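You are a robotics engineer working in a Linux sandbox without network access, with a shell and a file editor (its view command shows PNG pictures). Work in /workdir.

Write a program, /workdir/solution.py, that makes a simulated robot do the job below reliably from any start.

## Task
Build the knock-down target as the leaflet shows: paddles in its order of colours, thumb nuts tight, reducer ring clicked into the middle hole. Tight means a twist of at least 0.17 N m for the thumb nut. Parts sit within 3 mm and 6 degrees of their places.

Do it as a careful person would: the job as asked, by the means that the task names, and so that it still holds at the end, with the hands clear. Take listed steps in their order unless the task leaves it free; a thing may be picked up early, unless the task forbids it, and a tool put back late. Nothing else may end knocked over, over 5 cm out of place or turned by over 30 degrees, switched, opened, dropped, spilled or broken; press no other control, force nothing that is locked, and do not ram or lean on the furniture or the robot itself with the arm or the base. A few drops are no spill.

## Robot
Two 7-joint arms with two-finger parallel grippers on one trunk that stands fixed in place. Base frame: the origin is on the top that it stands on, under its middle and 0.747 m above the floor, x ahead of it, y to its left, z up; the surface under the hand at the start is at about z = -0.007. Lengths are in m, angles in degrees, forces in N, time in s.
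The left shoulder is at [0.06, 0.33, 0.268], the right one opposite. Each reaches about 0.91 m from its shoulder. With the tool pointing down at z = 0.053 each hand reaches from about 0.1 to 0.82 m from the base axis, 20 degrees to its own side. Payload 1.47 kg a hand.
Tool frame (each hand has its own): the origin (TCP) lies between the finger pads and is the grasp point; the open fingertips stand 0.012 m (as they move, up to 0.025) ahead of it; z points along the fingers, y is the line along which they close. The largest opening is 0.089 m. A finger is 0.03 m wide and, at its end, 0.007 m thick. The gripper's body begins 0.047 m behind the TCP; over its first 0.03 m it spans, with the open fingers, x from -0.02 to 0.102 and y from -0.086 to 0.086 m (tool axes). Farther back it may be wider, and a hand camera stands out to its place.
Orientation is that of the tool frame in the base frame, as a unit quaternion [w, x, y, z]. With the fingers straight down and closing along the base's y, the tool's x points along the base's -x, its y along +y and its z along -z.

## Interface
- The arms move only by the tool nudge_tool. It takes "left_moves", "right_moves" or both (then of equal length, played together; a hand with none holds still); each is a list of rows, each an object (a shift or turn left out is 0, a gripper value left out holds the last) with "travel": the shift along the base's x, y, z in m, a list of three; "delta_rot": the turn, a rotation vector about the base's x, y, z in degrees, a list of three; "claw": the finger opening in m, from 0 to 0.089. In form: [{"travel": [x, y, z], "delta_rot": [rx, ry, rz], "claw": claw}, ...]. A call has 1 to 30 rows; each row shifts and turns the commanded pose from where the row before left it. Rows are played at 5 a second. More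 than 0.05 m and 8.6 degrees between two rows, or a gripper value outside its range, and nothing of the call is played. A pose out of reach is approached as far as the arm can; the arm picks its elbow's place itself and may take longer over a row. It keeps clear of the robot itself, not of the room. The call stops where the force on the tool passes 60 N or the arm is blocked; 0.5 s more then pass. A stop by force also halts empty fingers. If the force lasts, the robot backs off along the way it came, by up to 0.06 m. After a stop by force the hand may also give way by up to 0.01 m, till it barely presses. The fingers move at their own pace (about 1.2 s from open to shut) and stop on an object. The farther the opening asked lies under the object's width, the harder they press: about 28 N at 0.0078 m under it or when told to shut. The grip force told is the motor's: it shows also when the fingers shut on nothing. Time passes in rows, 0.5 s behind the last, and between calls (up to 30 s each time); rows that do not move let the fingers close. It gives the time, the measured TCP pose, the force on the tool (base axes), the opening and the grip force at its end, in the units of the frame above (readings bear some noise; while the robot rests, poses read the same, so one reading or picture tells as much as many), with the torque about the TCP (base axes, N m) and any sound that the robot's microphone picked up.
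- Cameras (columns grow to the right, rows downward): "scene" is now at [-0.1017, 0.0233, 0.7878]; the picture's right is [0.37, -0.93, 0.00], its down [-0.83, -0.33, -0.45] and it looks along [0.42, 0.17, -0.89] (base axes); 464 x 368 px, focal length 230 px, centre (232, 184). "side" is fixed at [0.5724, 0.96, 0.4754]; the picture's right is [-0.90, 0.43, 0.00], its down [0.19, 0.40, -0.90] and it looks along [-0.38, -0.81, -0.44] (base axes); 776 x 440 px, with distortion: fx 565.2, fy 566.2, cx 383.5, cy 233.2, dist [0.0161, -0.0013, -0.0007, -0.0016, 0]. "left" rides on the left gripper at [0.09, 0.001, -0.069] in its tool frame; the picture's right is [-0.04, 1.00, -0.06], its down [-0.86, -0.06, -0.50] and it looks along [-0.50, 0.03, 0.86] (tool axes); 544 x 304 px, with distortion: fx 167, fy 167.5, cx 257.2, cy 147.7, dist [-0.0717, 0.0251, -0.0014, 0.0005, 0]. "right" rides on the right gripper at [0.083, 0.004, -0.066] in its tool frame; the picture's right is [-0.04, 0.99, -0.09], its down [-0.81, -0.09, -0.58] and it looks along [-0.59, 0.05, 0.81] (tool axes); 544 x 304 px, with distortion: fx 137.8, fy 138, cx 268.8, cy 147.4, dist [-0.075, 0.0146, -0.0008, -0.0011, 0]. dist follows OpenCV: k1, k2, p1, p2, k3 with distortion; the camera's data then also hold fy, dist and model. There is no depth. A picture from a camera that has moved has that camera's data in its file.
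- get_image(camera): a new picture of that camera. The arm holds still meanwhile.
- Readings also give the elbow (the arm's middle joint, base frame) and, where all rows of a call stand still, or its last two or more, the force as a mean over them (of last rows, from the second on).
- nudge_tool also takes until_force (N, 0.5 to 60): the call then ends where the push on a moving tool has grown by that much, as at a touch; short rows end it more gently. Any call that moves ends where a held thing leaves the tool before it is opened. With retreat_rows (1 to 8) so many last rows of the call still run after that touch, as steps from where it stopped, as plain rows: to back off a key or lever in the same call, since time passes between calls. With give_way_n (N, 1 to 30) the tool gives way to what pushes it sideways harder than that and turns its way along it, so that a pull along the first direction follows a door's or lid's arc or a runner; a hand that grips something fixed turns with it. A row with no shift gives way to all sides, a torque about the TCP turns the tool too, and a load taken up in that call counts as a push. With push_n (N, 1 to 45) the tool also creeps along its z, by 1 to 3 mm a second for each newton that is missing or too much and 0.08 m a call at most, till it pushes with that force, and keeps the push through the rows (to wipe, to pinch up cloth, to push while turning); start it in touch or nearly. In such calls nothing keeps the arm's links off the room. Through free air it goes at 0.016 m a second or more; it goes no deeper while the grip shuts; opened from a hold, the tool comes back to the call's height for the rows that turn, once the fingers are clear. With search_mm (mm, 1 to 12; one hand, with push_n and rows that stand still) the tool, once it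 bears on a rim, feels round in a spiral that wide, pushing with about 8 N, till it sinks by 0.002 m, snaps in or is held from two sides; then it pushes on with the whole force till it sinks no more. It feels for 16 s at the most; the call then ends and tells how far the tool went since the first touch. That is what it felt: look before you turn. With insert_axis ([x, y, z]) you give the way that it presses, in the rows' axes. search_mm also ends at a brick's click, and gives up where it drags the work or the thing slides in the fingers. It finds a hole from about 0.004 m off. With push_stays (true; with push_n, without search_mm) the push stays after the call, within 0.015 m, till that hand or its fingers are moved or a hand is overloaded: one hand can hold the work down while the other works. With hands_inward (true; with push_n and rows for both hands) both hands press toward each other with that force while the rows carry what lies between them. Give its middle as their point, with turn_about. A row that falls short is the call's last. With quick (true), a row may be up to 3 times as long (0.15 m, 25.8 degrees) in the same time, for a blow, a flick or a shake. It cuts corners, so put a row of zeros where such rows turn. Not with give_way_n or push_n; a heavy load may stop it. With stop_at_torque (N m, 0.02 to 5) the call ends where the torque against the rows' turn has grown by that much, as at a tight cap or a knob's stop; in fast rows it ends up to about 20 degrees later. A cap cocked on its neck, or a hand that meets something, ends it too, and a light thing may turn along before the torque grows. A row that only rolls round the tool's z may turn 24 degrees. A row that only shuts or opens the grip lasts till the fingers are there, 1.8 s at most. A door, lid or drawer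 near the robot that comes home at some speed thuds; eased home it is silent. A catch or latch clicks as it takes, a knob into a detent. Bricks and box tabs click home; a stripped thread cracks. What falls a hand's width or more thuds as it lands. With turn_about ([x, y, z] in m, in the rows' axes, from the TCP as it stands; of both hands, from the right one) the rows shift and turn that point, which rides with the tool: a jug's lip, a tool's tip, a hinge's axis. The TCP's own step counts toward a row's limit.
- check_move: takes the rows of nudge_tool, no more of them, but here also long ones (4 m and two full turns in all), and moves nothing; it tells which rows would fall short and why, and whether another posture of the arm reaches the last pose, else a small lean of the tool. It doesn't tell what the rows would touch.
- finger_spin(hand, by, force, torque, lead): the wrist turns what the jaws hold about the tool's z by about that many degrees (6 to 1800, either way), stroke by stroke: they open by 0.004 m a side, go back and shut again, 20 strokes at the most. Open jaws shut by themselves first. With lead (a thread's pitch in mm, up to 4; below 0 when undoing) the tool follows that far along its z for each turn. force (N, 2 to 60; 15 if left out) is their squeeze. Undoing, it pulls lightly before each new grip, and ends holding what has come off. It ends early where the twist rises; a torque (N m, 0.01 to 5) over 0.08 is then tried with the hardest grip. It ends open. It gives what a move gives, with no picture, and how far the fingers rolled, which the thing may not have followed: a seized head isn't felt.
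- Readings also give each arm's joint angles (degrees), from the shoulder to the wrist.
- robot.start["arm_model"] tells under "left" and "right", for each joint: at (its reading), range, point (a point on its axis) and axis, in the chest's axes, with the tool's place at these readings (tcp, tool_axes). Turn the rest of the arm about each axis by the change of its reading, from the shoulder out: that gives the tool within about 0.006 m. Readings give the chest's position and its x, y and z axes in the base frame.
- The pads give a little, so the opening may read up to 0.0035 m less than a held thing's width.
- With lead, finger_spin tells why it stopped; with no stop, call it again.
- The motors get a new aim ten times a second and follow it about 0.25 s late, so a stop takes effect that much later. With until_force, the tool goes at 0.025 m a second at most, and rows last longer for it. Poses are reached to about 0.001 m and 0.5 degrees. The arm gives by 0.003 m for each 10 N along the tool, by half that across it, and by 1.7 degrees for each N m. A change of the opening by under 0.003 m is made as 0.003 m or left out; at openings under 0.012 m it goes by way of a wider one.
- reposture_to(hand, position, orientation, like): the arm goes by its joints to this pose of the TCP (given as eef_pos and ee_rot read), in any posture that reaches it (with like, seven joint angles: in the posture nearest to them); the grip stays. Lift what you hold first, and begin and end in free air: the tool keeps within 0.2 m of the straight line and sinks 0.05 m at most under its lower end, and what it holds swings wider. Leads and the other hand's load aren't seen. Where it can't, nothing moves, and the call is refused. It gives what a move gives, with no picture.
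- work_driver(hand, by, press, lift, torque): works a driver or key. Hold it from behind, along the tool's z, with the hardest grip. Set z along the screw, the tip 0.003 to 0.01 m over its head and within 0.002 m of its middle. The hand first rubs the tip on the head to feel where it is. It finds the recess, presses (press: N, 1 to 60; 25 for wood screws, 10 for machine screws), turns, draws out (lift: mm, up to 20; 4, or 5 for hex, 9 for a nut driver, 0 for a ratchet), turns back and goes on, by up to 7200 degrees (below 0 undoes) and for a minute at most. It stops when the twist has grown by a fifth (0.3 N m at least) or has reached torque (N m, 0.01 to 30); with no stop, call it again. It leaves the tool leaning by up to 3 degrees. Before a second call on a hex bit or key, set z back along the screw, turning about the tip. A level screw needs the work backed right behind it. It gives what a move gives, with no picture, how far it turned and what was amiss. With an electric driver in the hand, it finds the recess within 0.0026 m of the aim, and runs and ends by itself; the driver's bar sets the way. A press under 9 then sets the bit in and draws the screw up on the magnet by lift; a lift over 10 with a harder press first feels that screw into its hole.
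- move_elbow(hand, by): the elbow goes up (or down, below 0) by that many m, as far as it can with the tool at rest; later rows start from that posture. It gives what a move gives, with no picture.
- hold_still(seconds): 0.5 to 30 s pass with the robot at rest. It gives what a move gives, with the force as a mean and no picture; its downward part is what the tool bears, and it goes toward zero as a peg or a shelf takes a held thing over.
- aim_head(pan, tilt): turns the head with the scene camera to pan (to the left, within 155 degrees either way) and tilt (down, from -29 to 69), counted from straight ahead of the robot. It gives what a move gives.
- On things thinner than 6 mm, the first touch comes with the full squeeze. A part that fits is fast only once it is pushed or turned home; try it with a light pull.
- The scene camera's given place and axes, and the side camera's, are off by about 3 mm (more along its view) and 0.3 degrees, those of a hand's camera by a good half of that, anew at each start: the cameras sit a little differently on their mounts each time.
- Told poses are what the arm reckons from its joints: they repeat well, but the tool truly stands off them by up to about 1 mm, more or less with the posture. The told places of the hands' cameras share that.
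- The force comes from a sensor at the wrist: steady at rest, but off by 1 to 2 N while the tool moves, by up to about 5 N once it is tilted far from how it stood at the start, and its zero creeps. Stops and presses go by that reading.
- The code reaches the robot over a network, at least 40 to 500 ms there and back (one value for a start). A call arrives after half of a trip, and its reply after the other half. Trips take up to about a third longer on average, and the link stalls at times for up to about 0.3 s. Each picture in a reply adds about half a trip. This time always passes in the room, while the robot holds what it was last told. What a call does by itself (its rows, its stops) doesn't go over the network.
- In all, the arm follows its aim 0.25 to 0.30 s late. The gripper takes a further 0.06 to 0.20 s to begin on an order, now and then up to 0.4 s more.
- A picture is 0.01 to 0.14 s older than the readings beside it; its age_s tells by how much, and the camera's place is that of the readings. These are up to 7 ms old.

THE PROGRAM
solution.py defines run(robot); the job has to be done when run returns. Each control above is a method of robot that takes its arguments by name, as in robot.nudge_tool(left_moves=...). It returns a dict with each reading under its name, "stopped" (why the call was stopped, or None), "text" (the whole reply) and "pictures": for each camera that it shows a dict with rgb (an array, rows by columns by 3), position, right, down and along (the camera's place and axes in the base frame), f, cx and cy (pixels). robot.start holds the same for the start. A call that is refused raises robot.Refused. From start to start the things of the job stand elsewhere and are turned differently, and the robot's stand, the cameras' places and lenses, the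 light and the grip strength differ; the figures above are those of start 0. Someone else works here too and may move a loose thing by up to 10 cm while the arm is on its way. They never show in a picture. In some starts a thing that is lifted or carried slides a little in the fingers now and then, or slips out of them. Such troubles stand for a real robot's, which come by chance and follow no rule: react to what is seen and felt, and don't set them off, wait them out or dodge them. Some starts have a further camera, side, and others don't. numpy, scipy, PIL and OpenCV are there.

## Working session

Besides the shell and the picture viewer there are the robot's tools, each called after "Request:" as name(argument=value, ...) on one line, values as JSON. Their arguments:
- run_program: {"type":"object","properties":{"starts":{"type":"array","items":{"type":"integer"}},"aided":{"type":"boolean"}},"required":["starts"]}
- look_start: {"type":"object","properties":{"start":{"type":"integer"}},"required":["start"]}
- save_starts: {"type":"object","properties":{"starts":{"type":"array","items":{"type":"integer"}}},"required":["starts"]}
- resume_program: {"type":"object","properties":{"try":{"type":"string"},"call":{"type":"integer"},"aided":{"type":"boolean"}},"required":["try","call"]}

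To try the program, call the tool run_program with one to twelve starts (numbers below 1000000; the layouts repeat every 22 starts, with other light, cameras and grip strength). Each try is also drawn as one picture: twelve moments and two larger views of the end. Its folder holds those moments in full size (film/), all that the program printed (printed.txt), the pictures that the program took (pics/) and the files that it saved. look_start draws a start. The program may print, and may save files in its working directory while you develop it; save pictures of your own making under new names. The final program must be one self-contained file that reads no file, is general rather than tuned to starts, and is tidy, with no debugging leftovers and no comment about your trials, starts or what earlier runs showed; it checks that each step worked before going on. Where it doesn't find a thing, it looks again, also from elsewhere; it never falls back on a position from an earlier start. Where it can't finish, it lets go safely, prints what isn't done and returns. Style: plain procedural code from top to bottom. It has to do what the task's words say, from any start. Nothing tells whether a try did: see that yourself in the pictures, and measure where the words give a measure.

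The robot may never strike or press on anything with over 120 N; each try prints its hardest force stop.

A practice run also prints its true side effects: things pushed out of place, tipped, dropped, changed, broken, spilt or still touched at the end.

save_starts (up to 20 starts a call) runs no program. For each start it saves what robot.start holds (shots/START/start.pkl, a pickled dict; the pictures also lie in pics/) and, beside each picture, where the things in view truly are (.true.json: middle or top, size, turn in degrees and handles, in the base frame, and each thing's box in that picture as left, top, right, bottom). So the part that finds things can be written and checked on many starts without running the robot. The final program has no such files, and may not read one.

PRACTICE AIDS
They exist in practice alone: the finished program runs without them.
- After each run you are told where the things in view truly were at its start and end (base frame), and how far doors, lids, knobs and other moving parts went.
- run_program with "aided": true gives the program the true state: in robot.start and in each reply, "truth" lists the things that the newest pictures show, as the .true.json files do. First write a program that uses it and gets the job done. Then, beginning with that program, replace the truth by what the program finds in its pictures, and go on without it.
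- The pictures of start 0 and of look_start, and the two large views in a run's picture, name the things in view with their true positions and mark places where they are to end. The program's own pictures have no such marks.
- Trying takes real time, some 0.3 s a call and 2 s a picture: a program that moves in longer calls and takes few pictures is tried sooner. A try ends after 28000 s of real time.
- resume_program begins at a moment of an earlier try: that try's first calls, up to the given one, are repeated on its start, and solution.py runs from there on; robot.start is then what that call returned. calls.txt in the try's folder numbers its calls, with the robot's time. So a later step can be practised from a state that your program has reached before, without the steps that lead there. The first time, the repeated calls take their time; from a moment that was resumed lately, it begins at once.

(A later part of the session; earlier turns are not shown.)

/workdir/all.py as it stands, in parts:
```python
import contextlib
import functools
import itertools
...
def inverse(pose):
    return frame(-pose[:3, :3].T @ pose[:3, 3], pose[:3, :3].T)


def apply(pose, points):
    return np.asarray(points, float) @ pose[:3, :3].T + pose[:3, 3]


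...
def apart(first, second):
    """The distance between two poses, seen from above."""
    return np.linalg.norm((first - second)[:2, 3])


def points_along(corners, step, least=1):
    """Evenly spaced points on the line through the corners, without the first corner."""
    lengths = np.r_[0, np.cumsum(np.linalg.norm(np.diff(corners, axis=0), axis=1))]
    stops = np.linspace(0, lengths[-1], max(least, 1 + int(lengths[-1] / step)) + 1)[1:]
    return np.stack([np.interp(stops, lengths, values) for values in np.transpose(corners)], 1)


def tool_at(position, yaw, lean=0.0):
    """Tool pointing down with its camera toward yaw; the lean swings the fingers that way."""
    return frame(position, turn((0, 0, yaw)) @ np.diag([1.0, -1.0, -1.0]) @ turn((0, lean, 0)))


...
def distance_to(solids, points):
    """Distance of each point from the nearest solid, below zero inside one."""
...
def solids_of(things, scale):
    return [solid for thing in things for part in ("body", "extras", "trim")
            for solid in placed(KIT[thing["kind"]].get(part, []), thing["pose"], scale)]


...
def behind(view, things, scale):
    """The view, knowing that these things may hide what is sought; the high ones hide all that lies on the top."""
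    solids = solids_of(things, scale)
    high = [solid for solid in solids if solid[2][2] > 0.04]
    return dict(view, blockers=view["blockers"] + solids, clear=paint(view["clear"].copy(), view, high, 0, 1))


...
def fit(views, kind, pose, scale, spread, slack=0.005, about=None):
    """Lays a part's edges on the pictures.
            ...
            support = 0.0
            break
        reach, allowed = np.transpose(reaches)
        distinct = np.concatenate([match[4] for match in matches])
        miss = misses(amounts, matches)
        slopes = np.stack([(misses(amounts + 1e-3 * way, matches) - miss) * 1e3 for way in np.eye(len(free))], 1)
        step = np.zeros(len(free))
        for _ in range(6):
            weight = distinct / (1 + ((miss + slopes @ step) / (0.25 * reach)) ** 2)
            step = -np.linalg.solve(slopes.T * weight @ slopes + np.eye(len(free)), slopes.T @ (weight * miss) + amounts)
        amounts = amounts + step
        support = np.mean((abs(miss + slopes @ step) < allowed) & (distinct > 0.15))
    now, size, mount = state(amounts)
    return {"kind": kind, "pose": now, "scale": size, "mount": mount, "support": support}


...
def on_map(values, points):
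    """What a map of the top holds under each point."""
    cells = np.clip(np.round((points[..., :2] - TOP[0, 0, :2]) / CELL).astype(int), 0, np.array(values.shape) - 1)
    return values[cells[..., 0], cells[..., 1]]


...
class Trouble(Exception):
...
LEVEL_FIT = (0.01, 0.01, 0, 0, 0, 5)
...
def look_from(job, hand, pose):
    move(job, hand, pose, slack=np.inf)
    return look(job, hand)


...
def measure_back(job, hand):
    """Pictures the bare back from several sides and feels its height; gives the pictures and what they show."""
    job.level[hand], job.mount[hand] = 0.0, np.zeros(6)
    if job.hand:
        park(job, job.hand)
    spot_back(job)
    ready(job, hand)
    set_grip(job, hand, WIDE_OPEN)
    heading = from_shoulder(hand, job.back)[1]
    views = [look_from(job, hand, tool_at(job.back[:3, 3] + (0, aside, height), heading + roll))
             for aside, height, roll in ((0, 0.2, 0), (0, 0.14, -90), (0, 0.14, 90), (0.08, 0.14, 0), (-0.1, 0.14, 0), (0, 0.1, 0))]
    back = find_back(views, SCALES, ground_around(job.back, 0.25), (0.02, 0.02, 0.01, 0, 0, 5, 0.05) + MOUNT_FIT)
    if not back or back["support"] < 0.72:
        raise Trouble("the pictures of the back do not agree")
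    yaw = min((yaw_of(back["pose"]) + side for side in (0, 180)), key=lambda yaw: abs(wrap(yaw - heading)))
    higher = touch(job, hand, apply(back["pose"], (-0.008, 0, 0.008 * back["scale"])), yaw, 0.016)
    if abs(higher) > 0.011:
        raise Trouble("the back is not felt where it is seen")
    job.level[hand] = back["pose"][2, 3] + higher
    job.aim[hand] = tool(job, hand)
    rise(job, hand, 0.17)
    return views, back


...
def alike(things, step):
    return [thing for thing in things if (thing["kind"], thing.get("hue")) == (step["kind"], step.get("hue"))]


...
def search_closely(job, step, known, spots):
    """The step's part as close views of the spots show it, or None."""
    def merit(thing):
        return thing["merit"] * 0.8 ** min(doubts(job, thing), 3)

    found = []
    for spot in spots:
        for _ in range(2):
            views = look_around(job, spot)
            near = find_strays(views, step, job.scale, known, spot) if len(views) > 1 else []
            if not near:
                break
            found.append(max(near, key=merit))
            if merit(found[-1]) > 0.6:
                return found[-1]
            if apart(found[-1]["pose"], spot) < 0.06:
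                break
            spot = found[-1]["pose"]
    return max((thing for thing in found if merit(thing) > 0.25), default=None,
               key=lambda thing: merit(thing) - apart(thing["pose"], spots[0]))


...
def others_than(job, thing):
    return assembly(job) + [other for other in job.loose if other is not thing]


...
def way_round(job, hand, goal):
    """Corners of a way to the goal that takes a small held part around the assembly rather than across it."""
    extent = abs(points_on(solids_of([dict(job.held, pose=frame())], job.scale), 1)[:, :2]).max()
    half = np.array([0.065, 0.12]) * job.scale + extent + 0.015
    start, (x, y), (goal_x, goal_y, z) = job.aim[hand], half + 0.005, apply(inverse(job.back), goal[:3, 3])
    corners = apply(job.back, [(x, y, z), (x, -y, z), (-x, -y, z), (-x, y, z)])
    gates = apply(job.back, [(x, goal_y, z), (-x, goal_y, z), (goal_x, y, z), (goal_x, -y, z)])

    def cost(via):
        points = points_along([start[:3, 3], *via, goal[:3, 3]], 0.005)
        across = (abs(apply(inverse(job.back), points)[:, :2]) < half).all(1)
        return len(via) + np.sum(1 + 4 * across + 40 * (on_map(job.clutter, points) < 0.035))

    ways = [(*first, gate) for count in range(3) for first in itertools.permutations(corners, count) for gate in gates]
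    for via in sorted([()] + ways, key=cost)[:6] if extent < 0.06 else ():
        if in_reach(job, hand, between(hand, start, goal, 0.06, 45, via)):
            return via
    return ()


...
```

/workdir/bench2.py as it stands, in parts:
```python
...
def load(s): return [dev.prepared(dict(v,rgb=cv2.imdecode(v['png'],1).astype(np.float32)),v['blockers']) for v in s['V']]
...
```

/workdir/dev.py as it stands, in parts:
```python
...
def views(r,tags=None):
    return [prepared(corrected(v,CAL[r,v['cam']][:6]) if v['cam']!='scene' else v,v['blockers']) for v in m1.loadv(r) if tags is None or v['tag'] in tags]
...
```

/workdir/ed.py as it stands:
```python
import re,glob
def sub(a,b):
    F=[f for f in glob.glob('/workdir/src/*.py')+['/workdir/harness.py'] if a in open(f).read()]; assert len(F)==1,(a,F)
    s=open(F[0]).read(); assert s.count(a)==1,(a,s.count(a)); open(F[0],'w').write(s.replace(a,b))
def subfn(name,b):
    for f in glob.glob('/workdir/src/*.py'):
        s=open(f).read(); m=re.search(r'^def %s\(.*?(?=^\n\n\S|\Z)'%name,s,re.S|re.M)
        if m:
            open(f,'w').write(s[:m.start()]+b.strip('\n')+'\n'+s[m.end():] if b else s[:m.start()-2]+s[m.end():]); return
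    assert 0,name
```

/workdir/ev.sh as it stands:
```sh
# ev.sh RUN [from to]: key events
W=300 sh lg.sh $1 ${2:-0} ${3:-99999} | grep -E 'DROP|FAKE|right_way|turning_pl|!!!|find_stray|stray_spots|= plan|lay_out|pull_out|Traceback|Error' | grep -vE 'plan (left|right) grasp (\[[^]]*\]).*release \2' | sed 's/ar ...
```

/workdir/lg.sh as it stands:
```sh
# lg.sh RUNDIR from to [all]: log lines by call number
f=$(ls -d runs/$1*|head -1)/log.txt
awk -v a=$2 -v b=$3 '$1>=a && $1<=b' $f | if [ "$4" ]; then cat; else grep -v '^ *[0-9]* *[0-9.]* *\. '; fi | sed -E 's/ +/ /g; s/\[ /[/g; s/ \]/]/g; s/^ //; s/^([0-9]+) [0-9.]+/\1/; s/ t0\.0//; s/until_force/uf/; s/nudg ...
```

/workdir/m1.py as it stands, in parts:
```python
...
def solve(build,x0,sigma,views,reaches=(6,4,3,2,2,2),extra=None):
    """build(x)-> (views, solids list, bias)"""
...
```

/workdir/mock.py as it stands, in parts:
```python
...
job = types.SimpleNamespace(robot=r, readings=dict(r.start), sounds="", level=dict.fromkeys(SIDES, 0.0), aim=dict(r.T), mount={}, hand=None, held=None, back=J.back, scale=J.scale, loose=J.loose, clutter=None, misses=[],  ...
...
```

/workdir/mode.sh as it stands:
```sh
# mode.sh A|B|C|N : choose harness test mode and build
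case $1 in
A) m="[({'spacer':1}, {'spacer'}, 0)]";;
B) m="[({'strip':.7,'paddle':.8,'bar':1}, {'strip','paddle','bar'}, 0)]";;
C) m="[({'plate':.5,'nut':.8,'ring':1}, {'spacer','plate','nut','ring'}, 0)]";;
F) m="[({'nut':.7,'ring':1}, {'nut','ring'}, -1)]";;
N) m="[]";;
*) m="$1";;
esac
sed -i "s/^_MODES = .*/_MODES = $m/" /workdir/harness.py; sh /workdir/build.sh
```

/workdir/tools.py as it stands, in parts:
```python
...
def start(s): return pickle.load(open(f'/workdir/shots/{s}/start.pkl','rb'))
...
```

Request:
resume_program(try="031_start11", call=1935, aided=true)

```text
start 11: the program ran to its end; ended at 3116 s after 376 calls; force stops 0; side effects: none; picture: runs/034_start11/film.png
truly, at the start (base frame, m): target back middle [0.32, 0.184, 0.022], turned -89.0 degrees; buffer strip middle [0.473, 0.199, -0.002], turned -87.0 degrees; yellow paddle middle [0.137, -0.066, -0.003], turned -88.0 degrees; orange paddle middle [0.393, -0.071, -0.003], turned -88.0 degrees; red paddle middle [0.416, 0.008, -0.003], turned -99.0 degrees; orange paddle middle [0.279, -0.105, -0.003], turned -108.0 degrees; yellow paddle middle [0.26, -0.017, -0.003], turned -98.0 degrees; keeper bar middle [0.513, -0.07, -0.003], turned -85.0 degrees; spacer middle [0.176, 0.327, 0.01], turned -180.0 degrees; spacer middle [0.152, 0.181, 0.01], turned -177.0 degrees; spacer middle [0.167, 0.25, 0.01], turned 152.0 degrees; spacer middle [0.191, 0.124, 0.01], turned 150.0 degrees; face plate middle [0.331, 0.456, 0.003], turned 5.0 degrees; thumb nut middle [0.429, 0.321, 0.0], turned -177.0 degrees; thumb nut middle [0.426, 0.253, 0.0], turned 173.0 degrees; thumb nut middle [0.421, 0.113, 0.0], turned 178.0 degrees
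truly, at the end (base frame, m): target back middle [0.32, 0.184, 0.022], turned -89.0 degrees; buffer strip middle [0.476, 0.199, -0.002], turned -91.0 degrees; yellow paddle middle [0.137, -0.066, -0.003], turned -88.0 degrees; orange paddle middle [0.393, -0.071, -0.003], turned -88.0 degrees; red paddle middle [0.416, 0.006, -0.003], turned -97.0 degrees; orange paddle middle [0.279, -0.105, -0.003], turned -108.0 degrees; yellow paddle middle [0.26, -0.017, -0.003], turned -98.0 degrees; keeper bar middle [0.513, -0.07, -0.003], turned -85.0 degrees; spacer middle [0.375, 0.301, 0.019], turned 125.0 degrees; spacer middle [0.379, 0.068, 0.019], turned 151.0 degrees; spacer middle [0.262, 0.3, 0.019], turned 124.0 degrees; spacer middle [0.264, 0.067, 0.019], turned 135.0 degrees; face plate middle [0.319, 0.184, 0.05], turned -89.0 degrees; thumb nut middle [0.261, 0.3, 0.055], turned 83.0 degrees; thumb nut middle [0.376, 0.301, 0.055], turned 113.0 degrees; thumb nut middle [0.264, 0.067, 0.055], turned -153.0 degrees
Trying again: RESUMED 031_start11.
The target is built.
/workdir/runs/034_start11 {} calls 376 clock 3115.7 real 324 cpu 27
```

```bash
cd /workdir && W=130 sh ev.sh 033; W=130 sh ev.sh 034; python3 - <<'E'
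import pickle,numpy as np
for r in ('031_start17','031_start10','028_start4'):
    V=pickle.load(open(f'runs/{r}/views.pkl','rb'))
    for v in V:
        s=[t for t in v['truth'] or [] if t['name']=='spacer' and 45<t.get('tilt',0)<135]
        if s: print(r,v['n'],s[0]['centre']); n=v['n']; break
    L=[l for l in open(f'runs/{r}/log.txt') if int(l.split()[0])<n and any(k in l for k in('DROP','way_round','= plan'))]
    print(''.join(l[:170]+'\n'*(len(l)>170) for l in L[-3:]))
E
```

```text
30 = stray_spots [[186 2.], [310 -298.], [426 -10.]]
58 = find_strays [[184.4 2.9 11.2] y-102.8 t90.0 merit 0.29 True TRUE [185. 3.] y166.0 t90 z[-0.013, 0.019]]
88 = find_strays [[184.9 1. 10.9] y-103.2 t90.0 merit 0.26 True TRUE [185. 3.] y166.0 t90 z[-0.013, 0.019]]
120 = find_strays []
150 > lay_out nut 
167 = plan left grasp [180.3 -15. 30.2] y-102.8 t25.0 release [338.2 305.6 26.1] y-162.8 t65.0 w24 checks 26
198 = plan left grasp [320. -29.3 29.3] y-45.0 release [189.7 25.4 75.4] y21.6 t0.0 w24 checks 4
210 = right_way_up True TRUE [324. 221.] y-145.0 t0 z[0.042, 0.058]
36 = plan right grasp [412.1 36.4 33.9] y90.0 release [350.3 183.7 77.5] y165.3 t0.0 w36 checks 3
48 = right_way_up False 
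48 > lay_out ring 
118 = turning_places 6
(1 x plan None) 132 = plan left grasp [412.4 39.3 33.9] y-75.0 release [180. 80. 33.9] y-15.0 t0.0 w36 checks 3
156 = plan left grasp [180. 80. 33.9] y-60.0 release [350.5 183.7 77.5] y0.3 t0.0 w36 checks 4
169 = right_way_up False 
169 > lay_out ring 
242 = turning_places 6
247 = plan right grasp [172.1 80.9 25.9] y-15.0 t65.0 release [171.6 8.4 30.3] y-45.0 t25.0 w36 checks 69
266 > lay_out ring 
288 = plan right grasp [148.4 31.6 30.3] y135.0 t25.0 release [168.3 123.1 25.9] y-15.0 t65.0 w36 checks 18
315 = plan right grasp [180. 120. 33.9] y15.0 release [350.8 183. 77.5] y0.3 t0.0 w36 checks 4
327 = right_way_up True 
031_start17 733 [-0.007, 0.209, 0.004]
 713 1171.1   = plan right grasp [232.1  23.2  27.4] y14.1 t0.0 release [311.6 223.9  47. ] y3.6 t0.0 w12 checks 4
 725 1190.3     = way_round [array([207.,  -4.]), array([193., 216.])]
 726 1193.1     DROP paddle 0.2874268749328699

031_start10 594 [0.252, -0.005, 0.001]
 567  889.1   = plan left grasp [ 139.1 -174.9   27.4] y-3.5 t0.0 release [367.2  51.3  47.3] y168.3 t0.0 w12 checks 5
 580  909.1     = way_round [array([251.,  76.])]
 582  914.1     DROP paddle 0.31568609094511224

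028_start4 298 [0.237, 0.088, 0.005]
 277  448.6   = plan right grasp [166.3  -9.3  27.4] y-22.3 t0.0 release [352.3 196.   47.1] y-3.0 t0.0 w12 checks 4
 290  469.5     = way_round [array([233., 203.])]
 290  469.5     DROP paddle 0.5037376620807039
```

```bash
cd /workdir && cat > e6.py <<'E'
from ed import *
sub('''    """Corners of a way to the goal that takes a small held part around the assembly rather than across it."""''',
'''    """Corners of a way to the goal that takes a small held part around the assembly and the standing spacers."""''')
sub('''
    def cost(via):
        points = points_along([start[:3, 3], *via, goal[:3, 3]], 0.005)
        across = (abs(apply(inverse(job.back), points)[:, :2]) < half).all(1)
        return len(via) + np.sum(1 + 4 * across + 40 * (on_map(job.clutter, points) < 0.035))
''','''    spacers = solids_of(alike(job.loose, {"kind": "spacer"}), job.scale)

    def cost(via):
        points = points_along([start[:3, 3], *via, goal[:3, 3]], 0.005) * (1, 1, 0)
        across = (abs(apply(inverse(job.back), points)[:, :2]) < half).all(1)
        over_spacer = distance_to(spacers, points) < extent
        return len(via) + np.sum(1 + 4 * across + 5 * over_spacer + 40 * (on_map(job.clutter, points) < 0.035))
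''')
sub("if merit(thing) > 0.25), default","if merit(thing) > 0.18), default")
sub('''import contextlib
import functools''','''"""Builds the knock-down target from its kit.

The hands' cameras find the parts by laying models of their edges on the pictures, and read the order of colours
from the leaflet. Each part is then picked up, felt into its seat and checked there; the nuts are turned until the
wrist feels them tight, and the ring is pressed until it clicks. After a failed step the robot backs off, looks
again and, if a part has fallen, lays it out properly before it tries anew.
"""

import contextlib
import functools''')
E
python3 e6.py; python3 lint.py; awk 'length>120{print FILENAME": "$0}' src/*.py
```

```text
unused set()
long [425, 635, 1023, 1126, 1418] 1814
src/c_vision.py:             step = -np.linalg.solve(slopes.T * weight @ slopes + np.eye(len(free)), slopes.T @ (weight * miss) + amounts)
src/c_vision.py:     cloud = np.concatenate([random.uniform(-half, half, (900, 3)) @ axes.T + middle for _, axes, middle, half in solids])
src/e_look.py:              for aside, height, roll in ((0, 0.2, 0), (0, 0.14, -90), (0, 0.14, 90), (0.08, 0.14, 0), (-0.1, 0.14, 0), (0, 0.1, 0))]
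src/e_look.py:         if other.get("hue") == thing.get("hue") and apart(pose, before) < 0.008 and abs(yaw_of(pose @ inverse(before))) < 8:
src/g_job.py:         seen = fit([behind(view, others_than(job, thing), job.scale)], thing["kind"], thing["pose"], job.scale, LEVEL_FIT)
```

```bash
cd /workdir && cat > e7.py <<'E'
from ed import *
sub('''            weight = distinct / (1 + ((miss + slopes @ step) / (0.25 * reach)) ** 2)
            step = -np.linalg.solve(slopes.T * weight @ slopes + np.eye(len(free)), slopes.T @ (weight * miss) + amounts)
''','''            weighted = slopes.T * distinct / (1 + ((miss + slopes @ step) / (0.25 * reach)) ** 2)
            step = -np.linalg.solve(weighted @ slopes + np.eye(len(free)), weighted @ miss + amounts)
''')
sub('''    cloud = np.concatenate([random.uniform(-half''','''    cloud = np.vstack([random.uniform(-half''')
sub('''    views = [look_from(job, hand, tool_at(job.back[:3, 3] + (0, aside, height), heading + roll))
             for aside, height, roll in ((0, 0.2, 0), (0, 0.14, -90), (0, 0.14, 90), (0.08, 0.14, 0), (-0.1, 0.14, 0), (0, 0.1, 0))]
''','''    stations = (0, 0.2, 0), (0, 0.14, -90), (0, 0.14, 90), (0.08, 0.14, 0), (-0.1, 0.14, 0), (0, 0.1, 0)
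    views = [look_from(job, hand, tool_at(job.back[:3, 3] + (0, aside, height), heading + roll))
             for aside, height, roll in stations]
''')
sub('''        if other.get("hue") == thing.get("hue") and apart(pose, before) < 0.008''','''        if alike([other], thing) and apart(pose, before) < 0.008''')
sub('''        seen = fit([behind(view, others_than(job, thing), job.scale)], thing["kind"], thing["pose"], job.scale, LEVEL_FIT)
''','''        view = behind(view, others_than(job, thing), job.scale)
        seen = fit([view], thing["kind"], thing["pose"], job.scale, LEVEL_FIT)
''')
E
python3 e7.py; python3 lint.py; python3 mock.py | grep -v "^lay" | head -30; sh mode.sh N; rm -rf src_v6; cp -r src src_v6
```

```text
unused set()
long [] 1816
[0.31 0.23]
  way left [475. 228.] [] [338. 233.] 0.0
Trying again: the strip does not sit in its place.
strip 0.1
  way left [403. -25.] [array([456.,  75.]), array([423., 320.])] [295. 302.] 0.0
paddle 0.1
  way left [289.  11.] [array([456.,  75.]), array([428., 283.])] [300. 265.] 0.0
paddle 0.1
  way left [313.  81.] [] [305. 229.] 0.0
paddle 0.1
  way left [ 272. -118.] [array([328.,  58.])] [310. 192.] 0.0
paddle 0.1
  way left [280. -61.] [array([328.,  58.])] [315. 155.] 0.0
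paddle 0.1
  way left [495. -32.] [] [276. 224.] 0.0
bar 0.0
  way left [223.  76.] [array([207., 355.]), array([342., 373.])] [348. 335.] 0.0
spacer 1.0
  way right [190. 296.] [array([212., 317.])] [250. 322.] 0.0
spacer 1.0
  way right [230. -33.] [] [223. -60.] 0.0
  way right [165. 248.] [array([240., 118.])] [278. 124.] 0.0
spacer 1.7
  way right [200. -60.] [array([380.,  99.])] [375. 137.] 0.0
spacer 0.8
  way left [264. 462.] [] [305. 229.] 0.0
plate 0.0
  way left [419. 320.] [array([423., 101.]), array([257., -35.])] [221. -40.] 0.0
  way left [259. -40.] [] [223. -50.] 0.0
  way left [427. 296.] [array([435.,  10.])] [360.   0.] 0.0
```

Request:
run_program(starts=[88,89,90,91,92,93,94,95,96,97,98])

```text
start 88: the program ran to its end; ended at 1577 s after 1076 calls; force stops 1, the hardest at 60 N; side effects: none; picture: runs/035_start88/film.png
truly, at the start (base frame, m): target back middle [0.304, 0.203, 0.021], turned -91.0 degrees; buffer strip middle [0.464, 0.172, -0.001], turned -95.0 degrees; yellow paddle middle [0.35, -0.071, -0.002], turned -92.0 degrees; orange paddle middle [0.228, -0.131, -0.002], turned 106.0 degrees; red paddle middle [0.237, -0.05, -0.002], turned 106.0 degrees; orange paddle middle [0.122, 0.063, -0.002], turned -54.0 degrees; yellow paddle middle [0.344, 0.004, -0.002], turned -104.0 degrees; keeper bar middle [0.481, -0.101, -0.002], turned -76.0 degrees; spacer middle [0.181, 0.293, 0.01], turned -158.0 degrees; spacer middle [0.183, 0.239, 0.01], turned 149.0 degrees; spacer middle [0.181, 0.101, 0.01], turned 175.0 degrees; spacer middle [0.113, 0.124, 0.01], turned -178.0 degrees; face plate middle [0.313, 0.426, 0.003], turned 3.0 degrees; thumb nut middle [0.4, 0.291, 0.001], turned 153.0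 degrees; thumb nut middle [0.404, 0.213, 0.001], turned -141.0 degrees; thumb nut middle [0.403, 0.116, 0.001], turned 154.0 degrees
truly, at the end (base frame, m): target back middle [0.303, 0.202, 0.021], turned -91.0 degrees; buffer strip middle [0.331, 0.202, 0.006], turned -91.0 degrees; yellow paddle middle [0.302, 0.125, 0.017], turned -91.0 degrees; orange paddle middle [0.303, 0.164, 0.017], turned -91.0 degrees; red paddle middle [0.303, 0.203, 0.017], turned -91.0 degrees; orange paddle middle [0.304, 0.241, 0.017], turned -91.0 degrees; yellow paddle middle [0.305, 0.279, 0.017], turned -91.0 degrees; keeper bar middle [0.265, 0.203, 0.028], turned -91.0 degrees; spacer middle [0.254, 0.308, 0.018], turned 132.0 degrees; spacer middle [0.353, 0.097, 0.018], turned -138.0 degrees; spacer middle [0.356, 0.306, 0.018], turned -163.0 degrees; face plate middle [0.304, 0.202, 0.046], turned -91.0 degrees; thumb nut middle [0.356, 0.306, 0.045], turned 45.0 degrees; thumb nut middle [0.254, 0.308, 0.045], turned -163.0 degrees; thumb nut middle [0.353, 0.097, 0.045], turned 85.0 degrees; thumb nut middle [0.251, 0.099, 0.045], turned 137.0 degrees
The target is built.
/workdir/runs/035_start88 {} calls 1076 clock 1577.3 real 1838 cpu 50

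start 89: the program ran to its end; ended at 2453 s after 1609 calls; force stops 1, the hardest at 72 N; side effects: none; picture: runs/035_start89/film.png
truly, at the start (base frame, m): target back middle [0.297, 0.209, 0.025], turned -87.0 degrees; buffer strip middle [0.476, 0.213, 0.001], turned -91.0 degrees; yellow paddle middle [0.135, 0.045, 0.0], turned -75.0 degrees; orange paddle middle [0.261, -0.042, 0.0], turned 80.0 degrees; red paddle middle [0.273, -0.111, 0.0], turned -69.0 degrees; orange paddle middle [0.368, 0.016, 0.0], turned 95.0 degrees; yellow paddle middle [0.383, -0.072, 0.0], turned -96.0 degrees; keeper bar middle [0.487, -0.039, 0.0], turned -81.0 degrees; spacer middle [0.183, 0.266, 0.013], turned -142.0 degrees; spacer middle [0.199, 0.169, 0.013], turned 179.0 degrees; spacer middle [0.135, 0.191, 0.013], turned 158.0 degrees; spacer middle [0.225, 0.034, 0.013], turned 178.0 degrees; face plate middle [0.27, 0.428, 0.006], turned -2.0 degrees; thumb nut middle [0.432, 0.295, 0.003], turned 174.0 degrees; thumb nut middle [0.409, 0.227, 0.003], turned -174.0 degrees; thumb nut middle [0.41, 0.136, 0.003], turned -160.0 degrees
truly, at the end (base frame, m): target back middle [0.298, 0.21, 0.025], turned -87.0 degrees; buffer strip middle [0.328, 0.211, 0.009], turned -87.0 degrees; yellow paddle middle [0.293, 0.294, 0.021], turned -88.0 degrees; orange paddle middle [0.299, 0.167, 0.021], turned -87.0 degrees; red paddle middle [0.298, 0.209, 0.021], turned -88.0 degrees; orange paddle middle [0.295, 0.251, 0.021], turned -88.0 degrees; yellow paddle middle [0.302, 0.126, 0.021], turned -87.0 degrees; keeper bar middle [0.256, 0.208, 0.032], turned -87.0 degrees; spacer middle [0.236, 0.32, 0.022], turned -180.0 degrees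; spacer middle [0.247, 0.094, 0.022], turned 175.0 degrees; spacer middle [0.359, 0.099, 0.022], turned 102.0 degrees; spacer middle [0.349, 0.326, 0.022], turned -141.0 degrees; face plate middle [0.298, 0.21, 0.052], turned -87.0 degrees; thumb nut middle [0.348, 0.326, 0.051], turned 86.0 degrees; thumb nut middle [0.236, 0.321, 0.051], turned 114.0 degrees; thumb nut middle [0.247, 0.093, 0.051], turned 115.0 degrees
Trying again: the fingers did not get hold of the paddle.
Trying again: the ring does not click in.
Trying again: the ring is no longer where it was seen.
Trying again: the ring does not click in.
Trying again: the fingers did not get hold of the ring.
The target is built.
/workdir/runs/035_start89 {} calls 1609 clock 2452.8 real 2711 cpu 85

start 90: the program ran to its end; ended at 1661 s after 1154 calls; force stops 0; side effects: none; picture: runs/035_start90/film.png
truly, at the start (base frame, m): target back middle [0.328, 0.169, 0.025], turned -87.0 degrees; buffer strip middle [0.487, 0.183, 0.001], turned -86.0 degrees; yellow paddle middle [0.28, -0.162, 0.0], turned 101.0 degrees; orange paddle middle [0.276, -0.055, 0.0], turned 88.0 degrees; red paddle middle [0.405, -0.003, 0.0], turned -96.0 degrees; orange paddle middle [0.182, 0.01, 0.0], turned -111.0 degrees; yellow paddle middle [0.424, -0.067, 0.0], turned -75.0 degrees; keeper bar middle [0.508, -0.046, 0.0], turned -80.0 degrees; spacer middle [0.166, 0.161, 0.014], turned -161.0 degrees; spacer middle [0.176, 0.253, 0.014], turned -139.0 degrees; spacer middle [0.233, 0.111, 0.014], turned 154.0 degrees; spacer middle [0.17, 0.071, 0.014], turned 169.0 degrees; face plate middle [0.264, 0.413, 0.006], turned 14.0 degrees; thumb nut middle [0.434, 0.243, 0.003], turned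 -161.0 degrees; thumb nut middle [0.434, 0.187, 0.003], turned -158.0 degrees; thumb nut middle [0.447, 0.143, 0.003], turned -163.0 degrees
truly, at the end (base frame, m): target back middle [0.328, 0.168, 0.025], turned -88.0 degrees; buffer strip middle [0.358, 0.17, 0.009], turned -88.0 degrees; yellow paddle middle [0.331, 0.084, 0.021], turned -88.0 degrees; orange paddle middle [0.329, 0.126, 0.021], turned -88.0 degrees; red paddle middle [0.328, 0.169, 0.021], turned -88.0 degrees; orange paddle middle [0.326, 0.212, 0.021], turned -88.0 degrees; yellow paddle middle [0.324, 0.254, 0.021], turned -88.0 degrees; keeper bar middle [0.286, 0.167, 0.033], turned -88.0 degrees; spacer middle [0.388, 0.056, 0.022], turned 172.0 degrees; spacer middle [0.267, 0.281, 0.022], turned -173.0 degrees; spacer middle [0.38, 0.285, 0.022], turned 174.0 degrees; spacer middle [0.275, 0.052, 0.022], turned 160.0 degrees; face plate middle [0.328, 0.168, 0.053], turned -88.0 degrees; thumb nut middle [0.38, 0.285, 0.052], turned 50.0 degrees; thumb nut middle [0.267, 0.281, 0.052], turned 65.0 degrees; thumb nut middle [0.388, 0.056, 0.052], turned 44.0 degrees
Trying again: the fingers did not get hold of the paddle.
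The target is built.
/workdir/runs/035_start90 {} calls 1154 clock 1661.2 real 1880 cpu 61

start 91: the program ran to its end; ended at 1824 s after 1106 calls; force stops 0; side effects: none; picture: runs/035_start91/film.png
truly, at the start (base frame, m): target back middle [0.257, 0.123, 0.02], turned -98.0 degrees; buffer strip middle [0.421, 0.077, -0.003], turned -97.0 degrees; yellow paddle middle [0.121, -0.142, -0.004], turned -83.0 degrees; orange paddle middle [0.317, -0.085, -0.004], turned -102.0 degrees; red paddle middle [0.246, -0.134, -0.004], turned -89.0 degrees; orange paddle middle [0.121, -0.054, -0.004], turned -130.0 degrees; yellow paddle middle [0.186, -0.199, -0.004], turned -108.0 degrees; keeper bar middle [0.385, -0.207, -0.003], turned -89.0 degrees; spacer middle [0.196, -0.021, 0.009], turned 176.0 degrees; spacer middle [0.062, 0.128, 0.009], turned 167.0 degrees; face plate middle [0.314, 0.338, 0.002], turned -4.0 degrees; thumb nut middle [0.358, 0.154, -0.001], turned -166.0 degrees; thumb nut middle [0.376, 0.114, -0.001], turned 155.0 degrees; thumb nut middle [0.342, 0.027, -0.001], turned 162.0 degrees; thumb nut middle [0.321, -0.03, -0.001], turned 149.0 degrees; reducer ring middle [0.233, -0.075, 0.0], turned 166.0 degrees
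truly, at the end (base frame, m): target back middle [0.256, 0.118, 0.02], turned -98.0 degrees; buffer strip middle [0.284, 0.115, 0.005], turned -98.0 degrees; yellow paddle middle [0.267, 0.196, 0.016], turned -98.0 degrees; orange paddle middle [0.262, 0.157, 0.016], turned -98.0 degrees; red paddle middle [0.255, 0.118, 0.016], turned -98.0 degrees; orange paddle middle [0.251, 0.08, 0.016], turned -98.0 degrees; yellow paddle middle [0.244, 0.04, 0.016], turned -98.0 degrees; keeper bar middle [0.218, 0.124, 0.027], turned -98.0 degrees; spacer middle [0.19, 0.021, 0.017], turned 164.0 degrees; spacer middle [0.323, 0.216, 0.017], turned -176.0 degrees; spacer middle [0.292, 0.007, 0.017], turned 130.0 degrees; face plate middle [0.257, 0.119, 0.045], turned -98.0 degrees; thumb nut middle [0.323, 0.216, 0.044], turned 42.0 degrees; thumb nut middle [0.22, 0.231, 0.044], turned -27.0 degrees; thumb nut middle [0.293, 0.006, 0.044], turned 21.0 degrees; thumb nut middle [0.19, 0.021, 0.044], turned 53.0 degrees
The target is built.
/workdir/runs/035_start91 {} calls 1106 clock 1823.5 real 2035 cpu 53

start 92: the program ran to its end; ended at 1575 s after 1059 calls; force stops 0; side effects: none; picture: runs/035_start92/film.png
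truly, at the start (base frame, m): target back middle [0.359, 0.156, 0.026], turned -93.0 degrees; buffer strip middle [0.511, 0.155, 0.004], turned -98.0 degrees; yellow paddle middle [0.183, -0.144, 0.003], turned 73.0 degrees; orange paddle middle [0.357, -0.119, 0.003], turned -99.0 degrees; red paddle middle [0.235, -0.082, 0.003], turned 71.0 degrees; orange paddle middle [0.175, -0.012, 0.003], turned -112.0 degrees; yellow paddle middle [0.409, -0.037, 0.003], turned -109.0 degrees; keeper bar middle [0.504, -0.099, 0.003], turned -92.0 degrees; spacer middle [0.208, 0.214, 0.015], turned 153.0 degrees; spacer middle [0.213, 0.088, 0.015], turned 161.0 degrees; spacer middle [0.244, 0.215, 0.015], turned 166.0 degrees; spacer middle [0.236, 0.038, 0.015], turned -145.0 degrees; face plate middle [0.312, 0.39, 0.009], turned -10.0 degrees; thumb nut middle [0.409, -0.163, 0.006], turned 173.0 degrees; thumb nut middle [0.469, 0.192, 0.006], turned -175.0 degrees; thumb nut middle [0.456, 0.111, 0.006], turned 175.0 degrees
truly, at the end (base frame, m): target back middle [0.356, 0.156, 0.026], turned -93.0 degrees; buffer strip middle [0.384, 0.155, 0.011], turned -93.0 degrees; yellow paddle middle [0.351, 0.078, 0.022], turned -93.0 degrees; orange paddle middle [0.354, 0.118, 0.022], turned -93.0 degrees; red paddle middle [0.355, 0.157, 0.022], turned -93.0 degrees; orange paddle middle [0.358, 0.196, 0.022], turned -93.0 degrees; yellow paddle middle [0.36, 0.235, 0.022], turned -94.0 degrees; keeper bar middle [0.317, 0.158, 0.033], turned -93.0 degrees; spacer middle [0.403, 0.047, 0.023], turned 180.0 degrees; spacer middle [0.414, 0.26, 0.023], turned 172.0 degrees; spacer middle [0.298, 0.053, 0.023], turned -167.0 degrees; spacer middle [0.31, 0.266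, 0.023], turned -101.0 degrees; face plate middle [0.357, 0.156, 0.052], turned -93.0 degrees; thumb nut middle [0.402, 0.047, 0.051], turned 177.0 degrees; thumb nut middle [0.414, 0.26, 0.051], turned 176.0 degrees; thumb nut middle [0.31, 0.266, 0.051], turned -107.0 degrees
The target is built.
/workdir/runs/035_start92 {} calls 1059 clock 1575.2 real 1824 cpu 54

start 93: the program ran to its end; ended at 1701 s after 1231 calls; force stops 0; side effects: none; picture: runs/035_start93/film.png
truly, at the start (base frame, m): target back middle [0.296, 0.241, 0.024], turned -76.0 degrees; buffer strip middle [0.478, 0.175, 0.001], turned -78.0 degrees; yellow paddle middle [0.245, -0.061, 0.0], turned -83.0 degrees; orange paddle middle [0.257, -0.16, 0.0], turned 144.0 degrees; red paddle middle [0.136, 0.083, 0.0], turned -47.0 degrees; orange paddle middle [0.396, 0.065, 0.0], turned 114.0 degrees; yellow paddle middle [0.28, 0.044, 0.0], turned -94.0 degrees; keeper bar middle [0.533, -0.044, 0.001], turned -72.0 degrees; spacer middle [0.146, 0.165, 0.013], turned -156.0 degrees; spacer middle [0.174, 0.291, 0.013], turned -152.0 degrees; spacer middle [0.145, 0.253, 0.013], turned -171.0 degrees; spacer middle [0.167, 0.142, 0.013], turned -135.0 degrees; face plate middle [0.323, 0.451, 0.006], turned 9.0 degrees; thumb nut middle [0.406, 0.324, 0.003], turned 170.0 degrees; thumb nut middle [0.414, -0.094, 0.003], turned 175.0 degrees; thumb nut middle [0.41, 0.207, 0.003], turned -157.0 degrees
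truly, at the end (base frame, m): target back middle [0.295, 0.238, 0.024], turned -77.0 degrees; buffer strip middle [0.322, 0.245, 0.009], turned -77.0 degrees; yellow paddle middle [0.312, 0.162, 0.02], turned -77.0 degrees; orange paddle middle [0.303, 0.2, 0.02], turned -77.0 degrees; red paddle middle [0.294, 0.238, 0.02], turned -78.0 degrees; orange paddle middle [0.286, 0.276, 0.02], turned -77.0 degrees; yellow paddle middle [0.278, 0.314, 0.02], turned -77.0 degrees; keeper bar middle [0.257, 0.23, 0.031], turned -77.0 degrees; spacer middle [0.369, 0.147, 0.021], turned -174.0 degrees; spacer middle [0.322, 0.352, 0.021], turned 69.0 degrees; spacer middle [0.222, 0.33, 0.021], turned -164.0 degrees; spacer middle [0.268, 0.123, 0.021], turned -167.0 degrees; face plate middle [0.295, 0.237, 0.049], turned -78.0 degrees; thumb nut middle [0.322, 0.352, 0.048], turned 135.0 degrees; thumb nut middle [0.368, 0.146, 0.048], turned 164.0 degrees; thumb nut middle [0.221, 0.329, 0.048], turned -168.0 degrees
Trying again: the nut is no longer where it was seen.
The target is built.
/workdir/runs/035_start93 {} calls 1231 clock 1701.4 real 2075 cpu 53

start 94: the program ran to its end; ended at 1613 s after 1093 calls; force stops 0; side effects: none; picture: runs/035_start94/film.png
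truly, at the start (base frame, m): target back middle [0.329, 0.189, 0.024], turned -92.0 degrees; buffer strip middle [0.485, 0.144, 0.003], turned -97.0 degrees; yellow paddle middle [0.207, -0.106, 0.002], turned 90.0 degrees; orange paddle middle [0.348, 0.03, 0.002], turned -110.0 degrees; red paddle middle [0.145, 0.003, 0.002], turned 95.0 degrees; orange paddle middle [0.35, -0.078, 0.002], turned -83.0 degrees; yellow paddle middle [0.289, -0.029, 0.002], turned -66.0 degrees; keeper bar middle [0.45, -0.136, 0.003], turned -109.0 degrees; spacer middle [0.206, 0.339, 0.014], turned 174.0 degrees; spacer middle [0.179, 0.222, 0.014], turned 157.0 degrees; spacer middle [0.154, 0.189, 0.014], turned -165.0 degrees; spacer middle [0.226, 0.101, 0.014], turned 174.0 degrees; face plate middle [0.35, 0.434, 0.008], turned -5.0 degrees; thumb nut middle [0.443, 0.263, 0.005], turned 166.0 degrees; thumb nut middle [0.418, 0.218, 0.005], turned 144.0 degrees; thumb nut middle [0.429, 0.126, 0.005], turned 160.0 degrees
truly, at the end (base frame, m): target back middle [0.338, 0.19, 0.024], turned -93.0 degrees; buffer strip middle [0.365, 0.189, 0.011], turned -93.0 degrees; yellow paddle middle [0.334, 0.115, 0.021], turned -94.0 degrees; orange paddle middle [0.34, 0.226, 0.021], turned -93.0 degrees; red paddle middle [0.338, 0.19, 0.021], turned -93.0 degrees; orange paddle middle [0.336, 0.153, 0.021], turned -93.0 degrees; yellow paddle middle [0.342, 0.264, 0.021], turned -92.0 degrees; keeper bar middle [0.302, 0.191, 0.031], turned -93.0 degrees; spacer middle [0.382, 0.088, 0.022], turned -82.0 degrees; spacer middle [0.295, 0.292, 0.021], turned 127.0 degrees; spacer middle [0.283, 0.092, 0.021], turned 171.0 degrees; spacer middle [0.393, 0.287, 0.022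], turned 168.0 degrees; face plate middle [0.338, 0.19, 0.048], turned -93.0 degrees; thumb nut middle [0.393, 0.286, 0.047], turned 115.0 degrees; thumb nut middle [0.295, 0.292, 0.047], turned 79.0 degrees; thumb nut middle [0.284, 0.093, 0.047], turned 121.0 degrees
The target is built.
/workdir/runs/035_start94 {} calls 1093 clock 1613.2 real 1825 cpu 51

start 95: the program ran to its end; ended at 1650 s after 1101 calls; force stops 1, the hardest at 77 N; side effects: none; picture: runs/035_start95/film.png
truly, at the start (base frame, m): target back middle [0.312, 0.23, 0.021], turned -82.0 degrees; buffer strip middle [0.475, 0.229, 0.0], turned -82.0 degrees; yellow paddle middle [0.286, -0.058, -0.001], turned -69.0 degrees; orange paddle middle [0.28, -0.117, -0.001], turned -81.0 degrees; red paddle middle [0.32, 0.083, -0.001], turned -79.0 degrees; orange paddle middle [0.296, 0.014, -0.001], turned -66.0 degrees; yellow paddle middle [0.41, -0.023, -0.001], turned -75.0 degrees; keeper bar middle [0.495, -0.031, 0.0], turned -90.0 degrees; spacer middle [0.189, 0.296, 0.011], turned 171.0 degrees; spacer middle [0.157, 0.179, 0.011], turned -180.0 degrees; spacer middle [0.164, 0.248, 0.011], turned -155.0 degrees; spacer middle [0.222, 0.076, 0.011], turned -168.0 degrees; face plate middle [0.262, 0.469, 0.005], turned 8.0 degrees; thumb nut middle [0.413, 0.339, 0.002], turned -150.0 degrees; thumb nut middle [0.426, 0.296, 0.002], turned 176.0 degrees; thumb nut middle [0.434, 0.19, 0.002], turned -160.0 degrees
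truly, at the end (base frame, m): target back middle [0.308, 0.23, 0.021], turned -84.0 degrees; buffer strip middle [0.334, 0.231, 0.007], turned -83.0 degrees; yellow paddle middle [0.316, 0.155, 0.018], turned -84.0 degrees; orange paddle middle [0.311, 0.192, 0.018], turned -83.0 degrees; red paddle middle [0.308, 0.229, 0.018], turned -83.0 degrees; orange paddle middle [0.304, 0.266, 0.018], turned -84.0 degrees; yellow paddle middle [0.3, 0.303, 0.018], turned -84.0 degrees; keeper bar middle [0.271, 0.225, 0.028], turned -84.0 degrees; spacer middle [0.248, 0.323, 0.018], turned 136.0 degrees; spacer middle [0.27, 0.124, 0.018], turned -176.0 degrees; spacer middle [0.368, 0.136, 0.018], turned 19.0 degrees; spacer middle [0.346, 0.335, 0.018], turned -151.0 degrees; face plate middle [0.308, 0.229, 0.045], turned -84.0 degrees; thumb nut middle [0.346, 0.335, 0.044], turned 19.0 degrees; thumb nut middle [0.368, 0.135, 0.044], turned -42.0 degrees; thumb nut middle [0.248, 0.324, 0.044], turned 26.0 degrees
The target is built.
/workdir/runs/035_start95 {} calls 1101 clock 1650.1 real 2029 cpu 49

start 96: the program ran to its end; ended at 2448 s after 1846 calls; force stops 0; side effects: none; picture: runs/035_start96/film.png
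truly, at the start (base frame, m): target back middle [0.338, 0.165, 0.03], turned -93.0 degrees; buffer strip middle [0.501, 0.171, 0.006], turned -87.0 degrees; yellow paddle middle [0.169, -0.092, 0.005], turned -113.0 degrees; orange paddle middle [0.322, -0.158, 0.005], turned -74.0 degrees; red paddle middle [0.404, -0.014, 0.005], turned -81.0 degrees; orange paddle middle [0.423, -0.085, 0.005], turned 86.0 degrees; yellow paddle middle [0.297, -0.055, 0.005], turned 108.0 degrees; keeper bar middle [0.51, -0.083, 0.005], turned -88.0 degrees; spacer middle [0.232, 0.242, 0.018], turned 173.0 degrees; spacer middle [0.2, 0.156, 0.018], turned 179.0 degrees; spacer middle [0.225, 0.067, 0.018], turned 165.0 degrees; spacer middle [0.223, 0.011, 0.018], turned 156.0 degrees; face plate middle [0.342, 0.399, 0.011], turned 16.0 degrees; thumb nut middle [0.446, 0.219, 0.008], turned 170.0 degrees; thumb nut middle [0.435, 0.175, 0.008], turned 180.0 degrees; thumb nut middle [0.455, 0.105, 0.008], turned 168.0 degrees
truly, at the end (base frame, m): target back middle [0.338, 0.165, 0.03], turned -93.0 degrees; buffer strip middle [0.366, 0.164, 0.014], turned -93.0 degrees; yellow paddle middle [0.333, 0.082, 0.026], turned -93.0 degrees; orange paddle middle [0.336, 0.124, 0.026], turned -93.0 degrees; red paddle middle [0.337, 0.165, 0.026], turned -93.0 degrees; orange paddle middle [0.34, 0.206, 0.026], turned -93.0 degrees; yellow paddle middle [0.342, 0.248, 0.026], turned -93.0 degrees; keeper bar middle [0.296, 0.167, 0.037], turned -93.0 degrees; spacer middle [0.288, 0.28, 0.027], turned 131.0 degrees; spacer middle [0.388, 0.05, 0.027], turned 160.0 degrees; spacer middle [0.399, 0.274, 0.027], turned -169.0 degrees; spacer middle [0.277, 0.056, 0.027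], turned 159.0 degrees; face plate middle [0.339, 0.165, 0.057], turned -93.0 degrees; thumb nut middle [0.399, 0.275, 0.056], turned 58.0 degrees; thumb nut middle [0.288, 0.28, 0.056], turned 64.0 degrees; thumb nut middle [0.277, 0.055, 0.056], turned 175.0 degrees
Trying again: the bar slipped out of the fingers.
Trying again: the ring does not sit in its place.
Trying again: no loose ring is to be seen.
Trying again: no loose ring is to be seen.
Trying again: no loose ring is to be seen.
Trying again: no loose ring is to be seen.
Trying again: no loose ring is to be seen.
Trying again: no loose ring is to be seen.
Trying again: no loose ring is to be seen.
Trying again: no loose ring is to be seen.
Giving up: no loose ring is to be seen. Not done: ring.
/workdir/runs/035_start96 {} calls 1846 clock 2448.2 real 2608 cpu 78

start 97: the program ran to its end; ended at 1735 s after 1056 calls; force stops 0; side effects: none; picture: runs/035_start97/film.png
truly, at the start (base frame, m): target back middle [0.298, 0.17, 0.026], turned -96.0 degrees; buffer strip middle [0.464, 0.166, 0.003], turned -96.0 degrees; yellow paddle middle [0.354, -0.028, 0.002], turned -91.0 degrees; orange paddle middle [0.167, -0.14, 0.002], turned -79.0 degrees; red paddle middle [0.203, -0.071, 0.002], turned -108.0 degrees; orange paddle middle [0.342, -0.08, 0.002], turned -95.0 degrees; yellow paddle middle [0.225, 0.017, 0.002], turned -91.0 degrees; keeper bar middle [0.429, -0.108, 0.002], turned -94.0 degrees; spacer middle [0.138, 0.237, 0.015], turned -172.0 degrees; spacer middle [0.142, 0.174, 0.015], turned -167.0 degrees; spacer middle [0.194, 0.105, 0.015], turned -169.0 degrees; spacer middle [0.158, 0.128, 0.015], turned 155.0 degrees; face plate middle [0.309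, 0.431, 0.008], turned -7.0 degrees; thumb nut middle [0.339, -0.127, 0.005], turned 163.0 degrees; thumb nut middle [0.427, 0.194, 0.005], turned 160.0 degrees; thumb nut middle [0.406, 0.119, 0.005], turned -177.0 degrees
truly, at the end (base frame, m): target back middle [0.298, 0.169, 0.026], turned -95.0 degrees; buffer strip middle [0.327, 0.168, 0.011], turned -95.0 degrees; yellow paddle middle [0.306, 0.25, 0.022], turned -95.0 degrees; orange paddle middle [0.294, 0.129, 0.022], turned -96.0 degrees; red paddle middle [0.298, 0.17, 0.022], turned -96.0 degrees; orange paddle middle [0.302, 0.21, 0.022], turned -95.0 degrees; yellow paddle middle [0.29, 0.089, 0.022], turned -95.0 degrees; keeper bar middle [0.258, 0.173, 0.033], turned -95.0 degrees; spacer middle [0.362, 0.274, 0.023], turned 150.0 degrees; spacer middle [0.255, 0.284, 0.023], turned 130.0 degrees; spacer middle [0.234, 0.066, 0.023], turned -176.0 degrees; spacer middle [0.342, 0.055, 0.023], turned 135.0 degrees; face plate middle [0.298, 0.169, 0.052], turned -95.0 degrees; thumb nut middle [0.341, 0.055, 0.051], turned 99.0 degrees; thumb nut middle [0.362, 0.273, 0.051], turned 68.0 degrees; thumb nut middle [0.255, 0.284, 0.051], turned 119.0 degrees
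The target is built.
/workdir/runs/035_start97 {} calls 1056 clock 1735.3 real 1797 cpu 51

start 98: the program ran to its end; ended at 2317 s after 1525 calls; force stops 0; side effects: none; picture: runs/035_start98/film.png
truly, at the start (base frame, m): target back middle [0.384, 0.089, 0.022], turned -102.0 degrees; buffer strip middle [0.528, 0.047, -0.001], turned -103.0 degrees; yellow paddle middle [0.219, -0.111, -0.002], turned -93.0 degrees; orange paddle middle [0.391, -0.124, -0.002], turned -87.0 degrees; red paddle middle [0.149, 0.042, -0.002], turned 86.0 degrees; orange paddle middle [0.132, -0.174, -0.002], turned 87.0 degrees; yellow paddle middle [0.338, -0.179, -0.002], turned -97.0 degrees; keeper bar middle [0.497, -0.191, -0.001], turned -100.0 degrees; spacer middle [0.256, 0.241, 0.011], turned 156.0 degrees; spacer middle [0.289, 0.212, 0.011], turned -154.0 degrees; spacer middle [0.258, 0.017, 0.011], turned 144.0 degrees; spacer middle [0.165, 0.151, 0.011], turned 133.0 degrees; face plate middle [0.434, 0.348, 0.004], turned -17.0 degrees; thumb nut middle [0.52, 0.182, 0.001], turned 176.0 degrees; thumb nut middle [0.485, 0.121, 0.001], turned 148.0 degrees; thumb nut middle [0.472, 0.014, 0.001], turned 153.0 degrees
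truly, at the end (base frame, m): target back middle [0.384, 0.089, 0.022], turned -102.0 degrees; buffer strip middle [0.411, 0.083, 0.007], turned -101.0 degrees; yellow paddle middle [0.4, 0.167, 0.018], turned -102.0 degrees; orange paddle middle [0.393, 0.128, 0.018], turned -102.0 degrees; red paddle middle [0.384, 0.09, 0.018], turned -102.0 degrees; orange paddle middle [0.376, 0.05, 0.018], turned -102.0 degrees; yellow paddle middle [0.368, 0.011, 0.018], turned -101.0 degrees; keeper bar middle [0.346, 0.097, 0.029], turned -102.0 degrees; spacer middle [0.414, -0.027, 0.019], turned 131.0 degrees; spacer middle [0.458, 0.184, 0.019], turned -162.0 degrees; spacer middle [0.355, 0.205, 0.019], turned 174.0 degrees; spacer middle [0.311, -0.006, 0.019], turned 112.0 degrees; face plate middle [0.385, 0.089, 0.048], turned -101.0 degrees; thumb nut middle [0.458, 0.184, 0.047], turned 76.0 degrees; thumb nut middle [0.354, 0.205, 0.047], turned 7.0 degrees; thumb nut middle [0.415, -0.027, 0.047], turned 132.0 degrees
Trying again: the ring does not sit in its place.
Trying again: the fingers did not get hold of the ring.
Trying again: the ring is no longer where it was seen.
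The target is built.
/workdir/runs/035_start98 {} calls 1525 clock 2316.9 real 2405 cpu 85
```

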